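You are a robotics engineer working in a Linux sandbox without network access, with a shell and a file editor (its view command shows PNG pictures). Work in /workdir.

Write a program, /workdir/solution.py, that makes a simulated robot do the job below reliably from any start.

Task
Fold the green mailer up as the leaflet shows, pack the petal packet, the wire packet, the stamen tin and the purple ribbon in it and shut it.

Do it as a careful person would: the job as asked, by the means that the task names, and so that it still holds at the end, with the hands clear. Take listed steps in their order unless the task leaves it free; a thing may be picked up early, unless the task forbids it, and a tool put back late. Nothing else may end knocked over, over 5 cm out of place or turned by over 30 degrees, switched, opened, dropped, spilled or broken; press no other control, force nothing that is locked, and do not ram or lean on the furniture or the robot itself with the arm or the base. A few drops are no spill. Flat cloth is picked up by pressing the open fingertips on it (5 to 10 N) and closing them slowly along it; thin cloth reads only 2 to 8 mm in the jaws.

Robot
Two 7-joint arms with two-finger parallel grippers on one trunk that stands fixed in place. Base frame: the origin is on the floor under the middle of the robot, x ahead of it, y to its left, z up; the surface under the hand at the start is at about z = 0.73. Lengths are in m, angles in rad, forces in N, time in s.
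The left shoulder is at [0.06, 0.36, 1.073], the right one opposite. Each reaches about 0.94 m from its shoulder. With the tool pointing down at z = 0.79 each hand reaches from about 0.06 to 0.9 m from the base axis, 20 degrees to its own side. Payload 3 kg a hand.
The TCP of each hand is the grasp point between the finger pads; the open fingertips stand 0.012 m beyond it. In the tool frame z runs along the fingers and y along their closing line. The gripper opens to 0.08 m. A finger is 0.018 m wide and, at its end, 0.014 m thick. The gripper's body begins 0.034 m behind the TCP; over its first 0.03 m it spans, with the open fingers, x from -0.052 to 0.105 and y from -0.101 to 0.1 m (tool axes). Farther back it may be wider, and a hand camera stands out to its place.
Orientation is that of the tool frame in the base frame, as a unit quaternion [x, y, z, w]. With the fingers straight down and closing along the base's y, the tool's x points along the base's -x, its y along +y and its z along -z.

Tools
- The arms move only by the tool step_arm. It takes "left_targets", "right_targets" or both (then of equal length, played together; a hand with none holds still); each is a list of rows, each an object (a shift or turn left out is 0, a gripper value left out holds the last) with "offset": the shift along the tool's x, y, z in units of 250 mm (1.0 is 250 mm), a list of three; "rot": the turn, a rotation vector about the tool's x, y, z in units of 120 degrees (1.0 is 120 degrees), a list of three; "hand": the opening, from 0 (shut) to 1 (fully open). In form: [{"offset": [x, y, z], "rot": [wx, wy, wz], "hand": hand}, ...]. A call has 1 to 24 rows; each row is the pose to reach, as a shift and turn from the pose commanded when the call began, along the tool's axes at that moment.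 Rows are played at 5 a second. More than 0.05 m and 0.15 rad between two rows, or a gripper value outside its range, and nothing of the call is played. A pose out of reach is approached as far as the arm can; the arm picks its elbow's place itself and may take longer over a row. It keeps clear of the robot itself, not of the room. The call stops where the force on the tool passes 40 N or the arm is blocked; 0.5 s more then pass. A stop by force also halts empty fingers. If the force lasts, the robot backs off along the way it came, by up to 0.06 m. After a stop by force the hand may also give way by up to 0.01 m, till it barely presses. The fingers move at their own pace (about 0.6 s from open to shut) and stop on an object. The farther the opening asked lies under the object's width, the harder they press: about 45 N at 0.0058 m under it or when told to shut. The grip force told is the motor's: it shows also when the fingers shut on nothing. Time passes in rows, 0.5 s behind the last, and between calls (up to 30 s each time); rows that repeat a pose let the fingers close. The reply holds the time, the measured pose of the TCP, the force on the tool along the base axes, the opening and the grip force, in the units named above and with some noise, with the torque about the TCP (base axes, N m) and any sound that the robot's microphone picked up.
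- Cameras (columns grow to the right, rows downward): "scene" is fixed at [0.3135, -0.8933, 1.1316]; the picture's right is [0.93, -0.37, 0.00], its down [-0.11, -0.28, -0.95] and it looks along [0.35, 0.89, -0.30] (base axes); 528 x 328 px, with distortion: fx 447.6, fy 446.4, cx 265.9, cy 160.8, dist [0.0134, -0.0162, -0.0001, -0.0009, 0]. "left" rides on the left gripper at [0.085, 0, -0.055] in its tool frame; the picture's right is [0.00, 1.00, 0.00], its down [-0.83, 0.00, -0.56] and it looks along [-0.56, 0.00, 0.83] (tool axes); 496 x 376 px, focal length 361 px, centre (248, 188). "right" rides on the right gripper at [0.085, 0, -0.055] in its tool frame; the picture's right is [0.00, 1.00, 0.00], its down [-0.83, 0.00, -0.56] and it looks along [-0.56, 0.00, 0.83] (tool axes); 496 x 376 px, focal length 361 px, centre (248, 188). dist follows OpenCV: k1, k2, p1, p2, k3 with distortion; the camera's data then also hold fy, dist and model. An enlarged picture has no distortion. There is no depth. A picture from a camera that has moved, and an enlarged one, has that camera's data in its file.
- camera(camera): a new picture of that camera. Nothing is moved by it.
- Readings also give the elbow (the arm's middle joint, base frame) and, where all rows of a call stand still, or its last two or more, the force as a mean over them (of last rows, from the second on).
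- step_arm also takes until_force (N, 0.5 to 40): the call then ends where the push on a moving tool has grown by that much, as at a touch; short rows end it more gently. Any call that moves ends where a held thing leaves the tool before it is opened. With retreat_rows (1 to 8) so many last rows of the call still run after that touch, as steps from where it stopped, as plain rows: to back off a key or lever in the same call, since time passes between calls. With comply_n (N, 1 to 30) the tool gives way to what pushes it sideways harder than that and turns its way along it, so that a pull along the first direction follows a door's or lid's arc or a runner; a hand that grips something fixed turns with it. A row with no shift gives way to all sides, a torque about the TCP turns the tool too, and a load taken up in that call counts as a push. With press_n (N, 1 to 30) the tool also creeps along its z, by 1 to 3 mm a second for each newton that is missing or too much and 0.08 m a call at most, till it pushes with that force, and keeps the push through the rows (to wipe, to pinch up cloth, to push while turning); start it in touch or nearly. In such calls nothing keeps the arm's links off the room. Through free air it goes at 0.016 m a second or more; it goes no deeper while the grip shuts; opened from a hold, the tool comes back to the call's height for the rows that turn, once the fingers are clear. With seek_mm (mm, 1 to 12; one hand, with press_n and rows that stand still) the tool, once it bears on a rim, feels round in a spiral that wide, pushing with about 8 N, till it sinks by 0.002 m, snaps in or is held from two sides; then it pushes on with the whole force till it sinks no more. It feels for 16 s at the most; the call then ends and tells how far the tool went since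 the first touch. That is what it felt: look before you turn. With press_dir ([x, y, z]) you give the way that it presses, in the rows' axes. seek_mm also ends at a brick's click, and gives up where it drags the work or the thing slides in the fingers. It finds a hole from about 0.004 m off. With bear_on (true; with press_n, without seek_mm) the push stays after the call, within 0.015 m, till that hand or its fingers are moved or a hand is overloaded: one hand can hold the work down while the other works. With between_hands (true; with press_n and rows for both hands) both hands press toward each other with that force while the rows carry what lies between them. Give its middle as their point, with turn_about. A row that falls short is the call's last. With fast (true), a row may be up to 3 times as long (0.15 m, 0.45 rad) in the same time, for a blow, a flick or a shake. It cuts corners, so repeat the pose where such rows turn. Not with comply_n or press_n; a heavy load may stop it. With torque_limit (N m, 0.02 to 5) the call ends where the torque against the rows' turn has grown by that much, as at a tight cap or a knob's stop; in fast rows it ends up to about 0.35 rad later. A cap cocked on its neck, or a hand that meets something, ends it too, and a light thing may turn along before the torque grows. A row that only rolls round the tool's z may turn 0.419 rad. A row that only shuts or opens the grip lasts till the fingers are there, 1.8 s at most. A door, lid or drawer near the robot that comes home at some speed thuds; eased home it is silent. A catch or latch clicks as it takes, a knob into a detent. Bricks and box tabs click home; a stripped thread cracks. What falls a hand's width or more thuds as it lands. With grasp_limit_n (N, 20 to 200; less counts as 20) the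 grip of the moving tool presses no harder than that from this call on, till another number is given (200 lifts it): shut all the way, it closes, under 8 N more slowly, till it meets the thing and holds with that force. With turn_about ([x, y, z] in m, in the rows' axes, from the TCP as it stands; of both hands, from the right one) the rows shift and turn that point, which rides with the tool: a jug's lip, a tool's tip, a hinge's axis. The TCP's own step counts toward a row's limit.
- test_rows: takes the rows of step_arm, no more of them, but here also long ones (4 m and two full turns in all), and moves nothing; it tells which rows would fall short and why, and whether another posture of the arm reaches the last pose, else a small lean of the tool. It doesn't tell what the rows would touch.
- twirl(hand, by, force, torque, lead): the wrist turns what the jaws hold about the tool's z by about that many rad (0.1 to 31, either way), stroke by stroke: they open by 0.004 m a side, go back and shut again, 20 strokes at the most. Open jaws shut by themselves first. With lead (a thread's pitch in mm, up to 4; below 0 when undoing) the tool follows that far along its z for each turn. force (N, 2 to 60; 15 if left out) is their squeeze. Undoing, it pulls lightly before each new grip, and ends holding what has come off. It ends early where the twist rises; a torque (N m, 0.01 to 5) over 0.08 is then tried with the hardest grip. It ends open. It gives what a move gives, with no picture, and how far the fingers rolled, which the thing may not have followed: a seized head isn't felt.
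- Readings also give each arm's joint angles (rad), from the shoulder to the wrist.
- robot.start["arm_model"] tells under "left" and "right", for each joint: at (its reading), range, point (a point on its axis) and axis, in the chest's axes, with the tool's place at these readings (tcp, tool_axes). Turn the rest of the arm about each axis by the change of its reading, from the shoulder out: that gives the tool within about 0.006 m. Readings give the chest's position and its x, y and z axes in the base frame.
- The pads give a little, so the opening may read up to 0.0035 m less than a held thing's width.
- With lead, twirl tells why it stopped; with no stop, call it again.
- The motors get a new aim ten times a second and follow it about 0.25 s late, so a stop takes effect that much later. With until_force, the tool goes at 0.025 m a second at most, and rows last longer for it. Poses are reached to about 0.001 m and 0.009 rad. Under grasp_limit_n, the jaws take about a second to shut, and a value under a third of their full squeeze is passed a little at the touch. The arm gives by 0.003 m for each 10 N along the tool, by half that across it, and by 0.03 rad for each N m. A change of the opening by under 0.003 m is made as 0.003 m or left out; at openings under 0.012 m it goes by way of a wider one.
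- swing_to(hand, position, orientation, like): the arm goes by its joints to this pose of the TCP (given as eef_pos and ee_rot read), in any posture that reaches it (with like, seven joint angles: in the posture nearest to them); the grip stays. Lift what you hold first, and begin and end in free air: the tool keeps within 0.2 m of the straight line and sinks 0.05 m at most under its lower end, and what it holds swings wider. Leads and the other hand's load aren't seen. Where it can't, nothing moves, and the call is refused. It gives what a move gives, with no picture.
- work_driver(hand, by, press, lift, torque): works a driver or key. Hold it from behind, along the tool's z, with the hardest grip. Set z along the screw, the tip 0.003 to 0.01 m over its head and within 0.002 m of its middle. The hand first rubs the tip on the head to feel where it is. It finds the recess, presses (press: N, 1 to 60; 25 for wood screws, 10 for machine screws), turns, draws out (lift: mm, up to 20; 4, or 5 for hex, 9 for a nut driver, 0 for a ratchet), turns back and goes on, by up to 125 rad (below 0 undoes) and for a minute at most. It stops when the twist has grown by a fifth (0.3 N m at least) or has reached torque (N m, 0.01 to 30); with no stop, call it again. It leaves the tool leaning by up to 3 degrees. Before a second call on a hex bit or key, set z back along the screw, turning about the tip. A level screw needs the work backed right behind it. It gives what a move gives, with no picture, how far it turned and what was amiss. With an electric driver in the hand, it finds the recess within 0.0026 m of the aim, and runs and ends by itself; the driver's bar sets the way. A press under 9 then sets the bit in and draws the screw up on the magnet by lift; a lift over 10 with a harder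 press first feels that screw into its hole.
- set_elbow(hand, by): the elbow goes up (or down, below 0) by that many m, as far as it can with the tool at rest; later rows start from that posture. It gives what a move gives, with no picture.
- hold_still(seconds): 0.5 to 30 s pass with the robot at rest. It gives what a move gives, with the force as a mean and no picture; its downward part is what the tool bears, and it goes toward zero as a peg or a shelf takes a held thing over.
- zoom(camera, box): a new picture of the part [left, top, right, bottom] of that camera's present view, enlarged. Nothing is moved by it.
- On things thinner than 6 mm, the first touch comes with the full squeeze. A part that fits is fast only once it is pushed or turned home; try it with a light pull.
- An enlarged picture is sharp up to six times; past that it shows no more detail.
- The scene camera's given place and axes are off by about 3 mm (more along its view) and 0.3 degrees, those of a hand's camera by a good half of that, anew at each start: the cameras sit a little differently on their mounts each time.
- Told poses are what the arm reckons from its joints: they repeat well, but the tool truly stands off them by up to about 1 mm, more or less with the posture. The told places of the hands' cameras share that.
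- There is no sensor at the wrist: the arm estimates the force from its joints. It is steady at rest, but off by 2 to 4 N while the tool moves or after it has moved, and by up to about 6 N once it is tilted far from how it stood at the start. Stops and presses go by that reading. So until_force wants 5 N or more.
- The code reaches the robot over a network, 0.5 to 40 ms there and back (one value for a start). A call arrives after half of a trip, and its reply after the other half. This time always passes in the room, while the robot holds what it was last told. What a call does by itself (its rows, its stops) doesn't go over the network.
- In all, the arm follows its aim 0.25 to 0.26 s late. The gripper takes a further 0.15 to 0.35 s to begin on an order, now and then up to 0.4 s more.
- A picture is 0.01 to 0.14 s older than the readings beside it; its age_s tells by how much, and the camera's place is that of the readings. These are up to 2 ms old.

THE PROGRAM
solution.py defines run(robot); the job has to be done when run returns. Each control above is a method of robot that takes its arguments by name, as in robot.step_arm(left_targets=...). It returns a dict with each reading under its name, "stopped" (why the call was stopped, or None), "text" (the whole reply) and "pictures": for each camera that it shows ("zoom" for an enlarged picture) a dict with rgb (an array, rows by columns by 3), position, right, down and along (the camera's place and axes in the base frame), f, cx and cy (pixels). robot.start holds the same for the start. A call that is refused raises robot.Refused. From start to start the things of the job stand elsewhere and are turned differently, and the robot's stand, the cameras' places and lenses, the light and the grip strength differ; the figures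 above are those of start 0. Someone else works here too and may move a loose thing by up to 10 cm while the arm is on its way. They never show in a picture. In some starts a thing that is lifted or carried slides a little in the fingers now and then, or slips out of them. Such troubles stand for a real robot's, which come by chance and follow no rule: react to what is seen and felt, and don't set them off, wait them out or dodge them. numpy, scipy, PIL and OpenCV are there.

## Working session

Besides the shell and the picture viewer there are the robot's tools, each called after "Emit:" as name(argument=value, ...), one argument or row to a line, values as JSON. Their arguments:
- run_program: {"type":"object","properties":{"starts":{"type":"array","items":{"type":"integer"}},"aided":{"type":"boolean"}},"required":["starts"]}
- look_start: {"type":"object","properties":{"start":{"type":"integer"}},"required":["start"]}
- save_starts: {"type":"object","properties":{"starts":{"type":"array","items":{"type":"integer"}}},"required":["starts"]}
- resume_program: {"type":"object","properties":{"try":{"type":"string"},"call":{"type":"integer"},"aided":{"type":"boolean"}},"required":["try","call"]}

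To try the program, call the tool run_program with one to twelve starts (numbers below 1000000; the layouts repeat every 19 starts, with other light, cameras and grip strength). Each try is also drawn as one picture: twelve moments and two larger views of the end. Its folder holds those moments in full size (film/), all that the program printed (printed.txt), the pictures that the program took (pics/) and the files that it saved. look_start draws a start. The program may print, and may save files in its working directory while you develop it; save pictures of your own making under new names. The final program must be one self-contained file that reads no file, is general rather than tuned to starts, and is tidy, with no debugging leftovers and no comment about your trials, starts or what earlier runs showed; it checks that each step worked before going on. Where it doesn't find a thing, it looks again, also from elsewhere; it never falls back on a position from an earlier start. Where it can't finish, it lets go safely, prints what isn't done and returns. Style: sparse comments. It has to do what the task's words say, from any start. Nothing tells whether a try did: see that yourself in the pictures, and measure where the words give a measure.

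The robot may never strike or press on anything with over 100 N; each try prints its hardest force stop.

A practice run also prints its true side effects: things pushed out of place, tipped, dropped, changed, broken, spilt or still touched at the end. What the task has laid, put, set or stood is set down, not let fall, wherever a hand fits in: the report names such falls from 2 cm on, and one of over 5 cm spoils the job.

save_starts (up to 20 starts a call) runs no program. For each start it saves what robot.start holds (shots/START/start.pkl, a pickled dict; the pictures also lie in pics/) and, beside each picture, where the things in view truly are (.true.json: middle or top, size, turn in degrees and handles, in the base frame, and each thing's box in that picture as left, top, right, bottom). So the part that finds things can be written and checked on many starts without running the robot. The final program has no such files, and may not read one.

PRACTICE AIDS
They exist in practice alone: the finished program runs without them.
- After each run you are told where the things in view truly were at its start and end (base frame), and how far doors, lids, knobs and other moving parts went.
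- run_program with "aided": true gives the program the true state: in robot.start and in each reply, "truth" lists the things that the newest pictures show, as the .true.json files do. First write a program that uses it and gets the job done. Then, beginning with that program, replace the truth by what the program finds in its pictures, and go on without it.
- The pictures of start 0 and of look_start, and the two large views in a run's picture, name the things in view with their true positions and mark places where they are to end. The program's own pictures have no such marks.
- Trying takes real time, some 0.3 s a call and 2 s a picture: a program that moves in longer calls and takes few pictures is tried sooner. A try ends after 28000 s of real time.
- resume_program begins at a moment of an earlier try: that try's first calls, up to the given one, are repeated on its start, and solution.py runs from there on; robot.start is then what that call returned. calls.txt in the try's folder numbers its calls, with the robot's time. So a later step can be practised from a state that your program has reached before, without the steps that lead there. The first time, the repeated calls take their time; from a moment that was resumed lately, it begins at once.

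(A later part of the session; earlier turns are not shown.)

```bash
cd /workdir; ls; ls dev; wc -l dev/*.py; cat dev/b
```

```text
__pycache__
dev
pics
runs
shots
solution.py
start0
aid.py
b
core.py
dry.py
e1.py
e10.py
e2.py
e3.py
e4.py
e5.py
e6.py
e7.py
e8.py
e9.py
eyes.py
geo.py
job.py
kin.py
last
leaflets.json
lib0.py
lib1.py
main.py
mk
model.py
off.py
ortho.png
poses.json
sheet
x1.py
x2.py
x3.py
x4.py
   70 dev/aid.py
  156 dev/core.py
   35 dev/dry.py
   20 dev/e1.py
   43 dev/e10.py
   24 dev/e2.py
   30 dev/e3.py
   27 dev/e4.py
   32 dev/e5.py
   31 dev/e6.py
   30 dev/e7.py
   27 dev/e8.py
   10 dev/e9.py
  198 dev/eyes.py
   99 dev/geo.py
  348 dev/job.py
   48 dev/kin.py
   79 dev/lib0.py
   12 dev/lib1.py
   15 dev/main.py
   49 dev/model.py
   11 dev/off.py
   65 dev/x1.py
   38 dev/x2.py
    2 dev/x3.py
    7 dev/x4.py
 1506 total
#!/bin/bash
cd /workdir; (cat dev/core.py dev/model.py dev/eyes.py dev/job.py dev/aid.py dev/main.py $2; echo "STEPS=[$1]") > solution.py; python3 -m py_compile solution.py
```

```bash
cd /workdir; cat dev/core.py dev/model.py dev/eyes.py
```

```text
"""Fold the green mailer, pack the four things into it and shut it.

Lengths are in mm and angles in degrees. The mailer's frame has its origin on the table under the middle of
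the floor panel, u toward the lid, v to the left and z up.
"""
import re
from collections import namedtuple

import cv2
import numpy as np
from scipy import ndimage
from scipy.spatial.transform import Rotation

HANDS = ('left', 'right')
DOWN = np.diag([-1., 1., -1.])
MIRROR = np.diag([1., -1., 1.])
UP = np.array([0., 0., 1.])
CARD = 3.
SHOULDERS = {'left': np.array([60., 360., 1073.]), 'right': np.array([60., -360., 1073.])}

Pose = namedtuple('Pose', 'p R gap')


class Setback(Exception):
    """A step did not have its effect."""


def vec(*a):
    return np.array(a, float)


def cs(angle):
    return np.cos(np.radians(angle)), np.sin(np.radians(angle))


def turn(axis, angle):
    x, y, z = axis
    K = np.array([[0, -z, y], [z, 0, -x], [-y, x, 0.]])
    c, s = cs(angle)
    return np.eye(3) + s * K + (1 - c) * K @ K


def attitude(yaw, back=0., left=0.):
    """Fingers down, camera toward -u, then turned by yaw and leant with the wrist toward +u and +v."""
    return turn((0, 1, 0), back) @ turn((1, 0, 0), -left) @ turn(UP, yaw) @ DOWN


def place(point, R, gap=0., spot=(0, 0, 12)):
    """The pose that brings a spot of the tool to a point."""
    return Pose(vec(*point) - R @ vec(*spot), R, gap)


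def shifted(pose, *by, gap=None):
    return Pose(pose.p + vec(*by), pose.R, pose.gap if gap is None else gap)


def drawn_back(pose, by, gap=None):
    return shifted(pose, *(-by * pose.R[:, 2]), gap=gap)


def tip_corners(pose, fingers=(1, -1)):
    corners = [(x, f * (pose.gap / 2 + y), z) for f in fingers for y in (0, 13)
               for x, z in ((-9, 8), (-6, 12), (6, 12), (9, 8))]
    return pose.p + np.array(corners) @ pose.R.T


def against(pose, point, normal, fingers=(1, -1)):
    """The pose moved along a plane's normal until the fingertips just touch the plane."""
    return shifted(pose, *(-((tip_corners(pose, fingers) - point) @ normal).min() * normal))


def at_height(pose, z):
    return against(pose, z * UP, UP)


def lean_and_yaw(R, hand):
    """Splits an attitude, with the yaw counted within the range of that hand's wrist."""
    axis = np.cross(UP, -R[:, 2])
    size = np.linalg.norm(axis)
    lean = axis * np.arctan2(size, -R[2, 2]) / max(size, 1e-9)
    flat = Rotation.from_rotvec(-lean).as_matrix() @ R @ DOWN
    middle = -80 if hand == 'left' else 70
    return lean, (np.degrees(np.arctan2(flat[1, 0], flat[0, 0])) - middle + 180) % 360 - 180 + middle


class Arms:
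    """The robot's two hands, in the base frame."""

    def __init__(self, robot):
        self.robot = robot
        self.reply = robot.start
        self.sounds = []
        self.aim = {h: self.pose(h) for h in HANDS}

    def call(self, control, **arguments):
        reply = getattr(self.robot, control)(**arguments)
        if 'left_eef_pos' in reply:
            self.reply = reply
            self.sounds += re.findall('click|thud', ''.join(re.findall('heard: .*', reply['text'])))
        return reply

    def pose(self, hand):
        r = self.reply
        return Pose(vec(*r[hand + '_eef_pos']) * 1e3, Rotation.from_quat(r[hand + '_ee_rot']).as_matrix(),
                    r[hand + '_gripper_width'] * 1e3)

    def force(self, hand):
        return vec(*self.reply[hand + '_contact_force'])

    def wait(self, seconds):
        self.call('hold_still', seconds=seconds)

    def rows(self, hand, way, step):
        rows, last = [], self.aim[hand]
        for pose in way:
            (lean0, yaw0), (lean1, yaw1) = lean_and_yaw(last.R, hand), lean_and_yaw(pose.R, hand)
            angle = np.hypot(np.degrees(np.linalg.norm(lean1 - lean0)), yaw1 - yaw0)
            n = max(1, int(np.ceil(max(np.linalg.norm(pose.p - last.p) / step, angle / 8))))
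            for t in np.arange(1, n + 1) / n:
                R = Rotation.from_rotvec(lean0 + t * (lean1 - lean0)).as_matrix() @ turn(UP, yaw0 + t * (yaw1 - yaw0))
                rows.append(Pose(last.p + t * (pose.p - last.p), R @ DOWN, last.gap + t * (pose.gap - last.gap)))
            last = pose
        return rows

    def move(self, ways, step=45., slips=False, **options):
        """Plays each hand's list of poses; raises Setback where a hand is stopped or falls short."""
        plan = {h: self.rows(h, way, step) for h, way in ways.items()}
        n = max(map(len, plan.values()))
        plan = {h: rows + rows[-1:] * (n - len(rows)) for h, rows in plan.items()}
        first = 0
        while first < n:
            targets = {}
            for h, rows in plan.items():
                p, R, _ = self.aim[h]
                targets[h + '_targets'] = [
                    {'offset': (R.T @ (row.p - p) / 250).tolist(),
                     'rot': (np.degrees(Rotation.from_matrix(R.T @ row.R).as_rotvec()) / 120).tolist(),
                     'hand': float(np.clip(row.gap / 80, 0, 1))} for row in rows[first:first + 20]]
            stopped = self.call('step_arm', **targets, **options)['stopped']
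            for h, rows in plan.items():
                self.aim[h] = rows[first:first + 20][-1]
            if stopped:
                for h in HANDS if 'now the measured' in stopped else plan:
                    self.aim[h] = self.pose(h)._replace(gap=self.aim[h].gap)
                if slips and 'held thing left' in stopped:
                    first += int(re.search(r'row (\d+)', stopped)[1]) - 1
                    slips += 1
                    if slips < 6:
                        continue
                raise Setback('a hand was stopped: ' + stopped[:90])
            for h in plan:
                if np.linalg.norm(self.aim[h].p - self.pose(h).p) > 9 + .5 * np.linalg.norm(self.force(h)):
                    raise Setback('the %s hand fell short' % h)
            first += 20


EAR = [(59.5, 92.5), (112, 92.5), (111, 119), (96.5, 145), (64, 145), (59.5, 140)]
WING = [(117.5, 84.5), (217.5, 84.5), (200.5, 133.5), (164, 133.5), (143, 121), (127, 108), (119, 95)]
TUCK = [(224, -80), (254, -80), (265, -77), (273, -69), (276, -58), (276, 58), (273, 69), (265, 77), (254, 80),
        (224, 80)]
INNER = [(-54, 160.5), (54, 160.5), (50.5, 217), (-50.5, 217)]
Panel = namedtuple('Panel', 'parent hinge outward outline')


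def oblong(u0, u1, v0, v1):
    return [(u0, v0), (u1, v0), (u1, v1), (u0, v1)]


def blank_panels():
    panels = {'floor': (None, 0, (1, 0), oblong(-56.5, 56.5, -96, 96)),
              'front': ('floor', 56.5, (-1, 0), oblong(-114.5, -56.5, -92.5, 92.5)),
              'back': ('floor', 56.5, (1, 0), oblong(56.5, 114.5, -92.5, 92.5)),
              'lid': ('back', 114.5, (1, 0), oblong(114.5, 224, -84.5, 84.5)),
              'tuck': ('lid', 224, (1, 0), TUCK)}
    for side, s in zip(HANDS, (1, -1)):
        for name, parent, hinge, outline in (
                ('front ear', 'front', 92.5, [(-u, v) for u, v in EAR]), ('back ear', 'back', 92.5, EAR),
                ('wing', 'lid', 84.5, WING), ('outer', 'floor', 96, oblong(-58, 58, 96, 154)),
                ('top', side + ' outer', 154, oblong(-54, 54, 154, 160.5)), ('inner', side + ' top', 160.5, INNER)):
            panels[side + ' ' + name] = (parent, hinge, (0, s), [(u, v * s) for u, v in outline])
    return {name: Panel(parent, hinge, vec(*out, 0), np.array(outline, float))
            for name, (parent, hinge, out, outline) in panels.items()}


PANELS = blank_panels()


def panel_frames(folds):
    """For each panel, the turn and shift that take its flat (u, v, 0) to the mailer's frame."""
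    frames = {'floor': (np.eye(3), CARD / 2 * UP)}
    for name, panel in PANELS.items():
        if panel.parent:
            R0, t0 = frames[panel.parent]
            R = turn(np.cross(panel.outward, UP), folds.get(name, 0))
            hinge = panel.hinge * panel.outward
            frames[name] = R0 @ R, t0 + R0 @ (hinge - R @ hinge)
    return frames


def on_panel(name, folds, u, v, inward=0.):
    """A point of a panel, and the normal of the panel's outer face."""
    R, t = panel_frames(folds)[name]
    return R @ vec(u, v, inward) + t, -R[:, 2]


def flat_map():
    """Which panel lies at each mm of the flat blank."""
    index = np.full((600, 600), -1, np.int32)
    for i, panel in enumerate(PANELS.values()):
        cv2.fillPoly(index, [np.round(panel.outline[:, ::-1] + 300).astype(np.int32)], i)
    return index


FLAT = flat_map()


def panel_at(points):
    u, v = np.clip(points[..., :2] + 300.5, 0, 599).astype(int).T
    return FLAT[u, v]


def rim_samples():
    """Points along the panels' edges: panel, place, outward direction and whether the edge is a cut one."""
    samples = []
    for i, panel in enumerate(PANELS.values()):
        for a, b in zip(panel.outline, np.roll(panel.outline, -1, 0)):
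            length = np.linalg.norm(b - a)
            out = vec(b[1] - a[1], a[0] - b[0], 0) / length
            out *= np.sign(out[:2] @ (a - panel.outline.mean(0)))
            n = max(1, round(length / 6))
            samples += [(i, vec(*(a + (b - a) * t), 0), out) for t in (np.arange(n) + .5) / n]
    panel, point, out = map(np.array, zip(*samples))
    return panel, point, out, panel_at(point + 4 * out) < 0


RIM_PANEL, RIM_POINT, RIM_OUT, RIM_CUT = rim_samples()


class View:
    """A picture with its camera; mount is the camera's small shift and turn on its bracket."""

    def __init__(self, picture, mount=None):
        self.told = vec(*picture['position']) * 1e3, np.array([picture[k] for k in ('right', 'down', 'along')])
        self.f, self.centre = picture['f'], vec(picture['cx'], picture['cy']) - .5
        self.mount = np.zeros(6) if mount is None else mount
        rgb = cv2.GaussianBlur(picture['rgb'].astype(np.float32), (0, 0), .7)
        pixels = rgb[::4, ::4].reshape(-1, 3)
        grey = pixels[(pixels.min(1) > np.maximum(60, .72 * pixels.max(1))) & (pixels.max(1) < 250)]
        if len(grey) > 200:
            rgb /= np.median(grey / grey.mean(1, keepdims=True), 0)
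        self.rgb = rgb
        red, green, blue = cv2.split(rgb)
        self.tint = green - red
        self.green = np.clip((np.minimum(self.tint, 2 * (green - blue)) / (green + red + 12) - .05) / .07, 0, 1)

    def camera(self):
        position, axes = self.told
        return position + self.mount[:3] @ axes, Rotation.from_rotvec(self.mount[3:] / 573).as_matrix() @ axes

    def project(self, points):
        position, axes = self.camera()
        d = (points - position) @ axes.T
        return self.f * d[..., :2] / np.maximum(d[..., 2:], 1) + self.centre

    def on_level(self, pixels, z):
        position, axes = self.camera()
        rays = np.insert((pixels - self.centre) / self.f, 2, 1, -1) @ axes
        return position + rays * (z - position[2]) / np.minimum(rays[..., 2:], -1e-3)

    def within(self, pixels, margin=3):
        return ((pixels >= margin) & (pixels < vec(*self.green.shape[::-1]) - 1 - margin)).all(-1)


def sample(image, pixels):
    return ndimage.map_coordinates(image, np.moveaxis(pixels[..., ::-1], -1, 0), order=1, mode='nearest')


class Mailer:
    def __init__(self, origin, heading):
        self.origin, self.heading = vec(*origin), heading
        self.folds = dict.fromkeys(list(PANELS)[1:], 0.)

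    @property
    def axes(self):
        return turn(UP, self.heading)

    def frames(self):
        R, t = map(np.array, zip(*panel_frames(self.folds).values()))
        return self.axes @ R, self.origin + t @ self.axes.T

    def outline(self, view):
        """The edge points that show against something not green: panel, flat place, pixel and outward direction."""
        R, t = self.frames()
        eye, turned = view.camera()[0], R[RIM_PANEL]
        points = np.einsum('nij,nj->ni', turned, RIM_POINT) + t[RIM_PANEL]
        rays = (points - eye) / np.linalg.norm(points - eye, axis=1, keepdims=True)
        facing, out = (rays * turned[:, :, 2]).sum(1), np.einsum('nij,nj->ni', turned, RIM_OUT)
        lift = -np.sign(facing)[:, None] * CARD / 2
        points += lift * turned[:, :, 2]
        across = np.cross(np.cross(turned[:, :, 2], out), rays)
        across *= np.sign((across * out).sum(1, keepdims=True)) / (np.linalg.norm(across, axis=1, keepdims=True) + 1e-9)
        hidden, backed = np.zeros((2, len(points)), bool)
        for i in range(len(R)):
            a = (eye - t[i]) @ R[i]
            for probe, flags, depth in ((points - across, hidden, 1), (points + 4 * across, backed, 9)):
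                b = (probe - t[i]) @ R[i]
                s = a[2] / (a[2] - b[:, 2] + 1e-9)
                flags |= (s > 0) & (s < depth) & (panel_at(a + s[:, None] * (b - a)) == i) & (RIM_PANEL != i)
        pixels = view.project(points)
        brown = RIM_CUT & ((out * rays).sum(1) < -.55)
        keep = ~hidden & (~backed | brown) & (abs(facing) > .1) & view.within(pixels, 6)
        normals = (view.project(points + across) - pixels)[keep]
        return (RIM_PANEL[keep], (RIM_POINT + lift * UP)[keep], pixels[keep],
                normals / np.linalg.norm(normals, axis=1, keepdims=True))

    def agreement(self, views):
        """For each panel, how many edge points should show and how many of them do."""
        due, seen = np.zeros((2, len(PANELS)))
        for view in views:
            panel, _, pixels, normals = self.outline(view)
            hit = ~np.isnan(nearest_edge(view, pixels, normals, 2.5))
            due += np.bincount(panel, minlength=len(PANELS))
            seen += np.bincount(panel, hit, len(PANELS))
        return due, seen

    def search(self, views, reach, swing):
        """Moves the model to where most of it lies on green."""
        R, t = self.frames()
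        inner = (RIM_POINT - 7 * RIM_OUT)[::4]
        points = np.einsum('nij,nj->ni', R[RIM_PANEL[::4]], inner) + t[RIM_PANEL[::4]] - self.origin
        images = [cv2.GaussianBlur(view.green, (0, 0), 3) for view in views]
        best = vec(0, 0, 0)
        for reach, swing, step in ((reach, swing, 14), (15, 6, 3)):
            steps = np.arange(-reach, reach + 1, step)
            shifts = np.stack(np.meshgrid(steps + best[0], steps + best[1], [0]), -1).reshape(-1, 1, 3)
            scores = []
            for angle in np.arange(-swing, swing + 1, step * .4) + best[2]:
                score = 0
                for view, image in zip(views, images):
                    pixels = view.project(self.origin + shifts + points @ turn(UP, angle).T)
                    score += np.where(view.within(pixels), sample(image, pixels), .6).sum(1)
                scores.append((score.max(), *shifts[score.argmax(), 0, :2], angle))
            best = vec(*max(scores)[1:])
        self.origin, self.heading = self.origin + (*best[:2], 0), self.heading + best[2]

    def scan(self, views, name, angles):
        """Tries a fold at each of these angles and keeps the best; the present one wins a tie."""
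        expected, scores = self.folds[name], []
        for angle in angles:
            self.folds[name] = angle
            due, seen = self.agreement(views)
            scores.append(seen.sum() - .35 * due.sum() - .02 * abs(angle - expected))
        self.folds[name] = angles[int(np.argmax(ndimage.gaussian_filter1d(scores, .6)))]

    def fit(self, views, free=(), mounts=()):
        """Least squares on the edges, over the pose, the free folds and the given cameras' mounts."""
        first = np.r_[self.origin[:2], self.heading, [self.folds[name] for name in free], np.ravel(mounts)]
        centre, slack = first.copy(), np.full(len(first), 4.)
        centre[3 + len(free):], slack[3 + len(free):] = 0, .3

        def adopt(x):
            self.origin, self.heading = vec(*x[:2], self.origin[2]), x[2]
            self.folds.update(zip(free, x[3:]))
            for mount, values in zip(mounts, x[3 + len(free):].reshape(-1, 6)):
                mount[:] = values

        def misses(x):
            adopt(x)
            R, t = self.frames()
            return np.concatenate([
                ((view.project(np.einsum('nij,nj->ni', R[panel], flat) + t[panel]) - edges) * normals).sum(1)
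                for view, panel, flat, edges, normals in matches])

        x = first
        for reach in (10, 8, 6, 4, 3, 3):
            matches = []
            for view in views:
                panel, flat, pixels, normals = self.outline(view)
                offset = nearest_edge(view, pixels, normals, reach)
                ok = ~np.isnan(offset)
                matches.append((view, panel[ok], flat[ok], (pixels + offset[:, None] * normals)[ok], normals[ok]))
            miss = misses(x)
            slopes = np.array([misses(x + .01 * e) - miss for e in np.eye(len(x))]).T * 100
            weights = 1 / (1 + (miss / (.35 * reach)) ** 2)
            x = x - np.linalg.solve(slopes.T * weights @ slopes + np.diag(1 / slack ** 2),
                                    slopes.T * weights @ miss + (x - centre) / slack ** 2)
            adopt(x)


def nearest_edge(view, pixels, normals, reach):
    """How far out along each normal the green ends, or nan."""
    steps = np.arange(-reach - 2, reach + 2.1, .5)
    line = pixels[:, None] + steps[:, None] * normals[:, None]
    green, tint = sample(view.green, line), sample(view.tint, line)
    fall = tint[:, 2:-6] - tint[:, 6:-2]
    peak = (fall >= np.roll(fall, 1, 1)) & (fall >= np.roll(fall, -1, 1)) & (green[:, :-8] - green[:, 8:] > .5)
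    peak[:, [0, -1]] = False
    best = np.where(peak, abs(steps[4:-4]), 99).argmin(1).clip(1, fall.shape[1] - 2)
    rows = np.arange(len(best))
    a, b, c = (fall[rows, best + k] for k in (-1, 0, 1))
    return np.where(peak.any(1), steps[best + 4] + .25 * (a - c) / np.minimum(a - 2 * b + c, -1e-3), np.nan)
```

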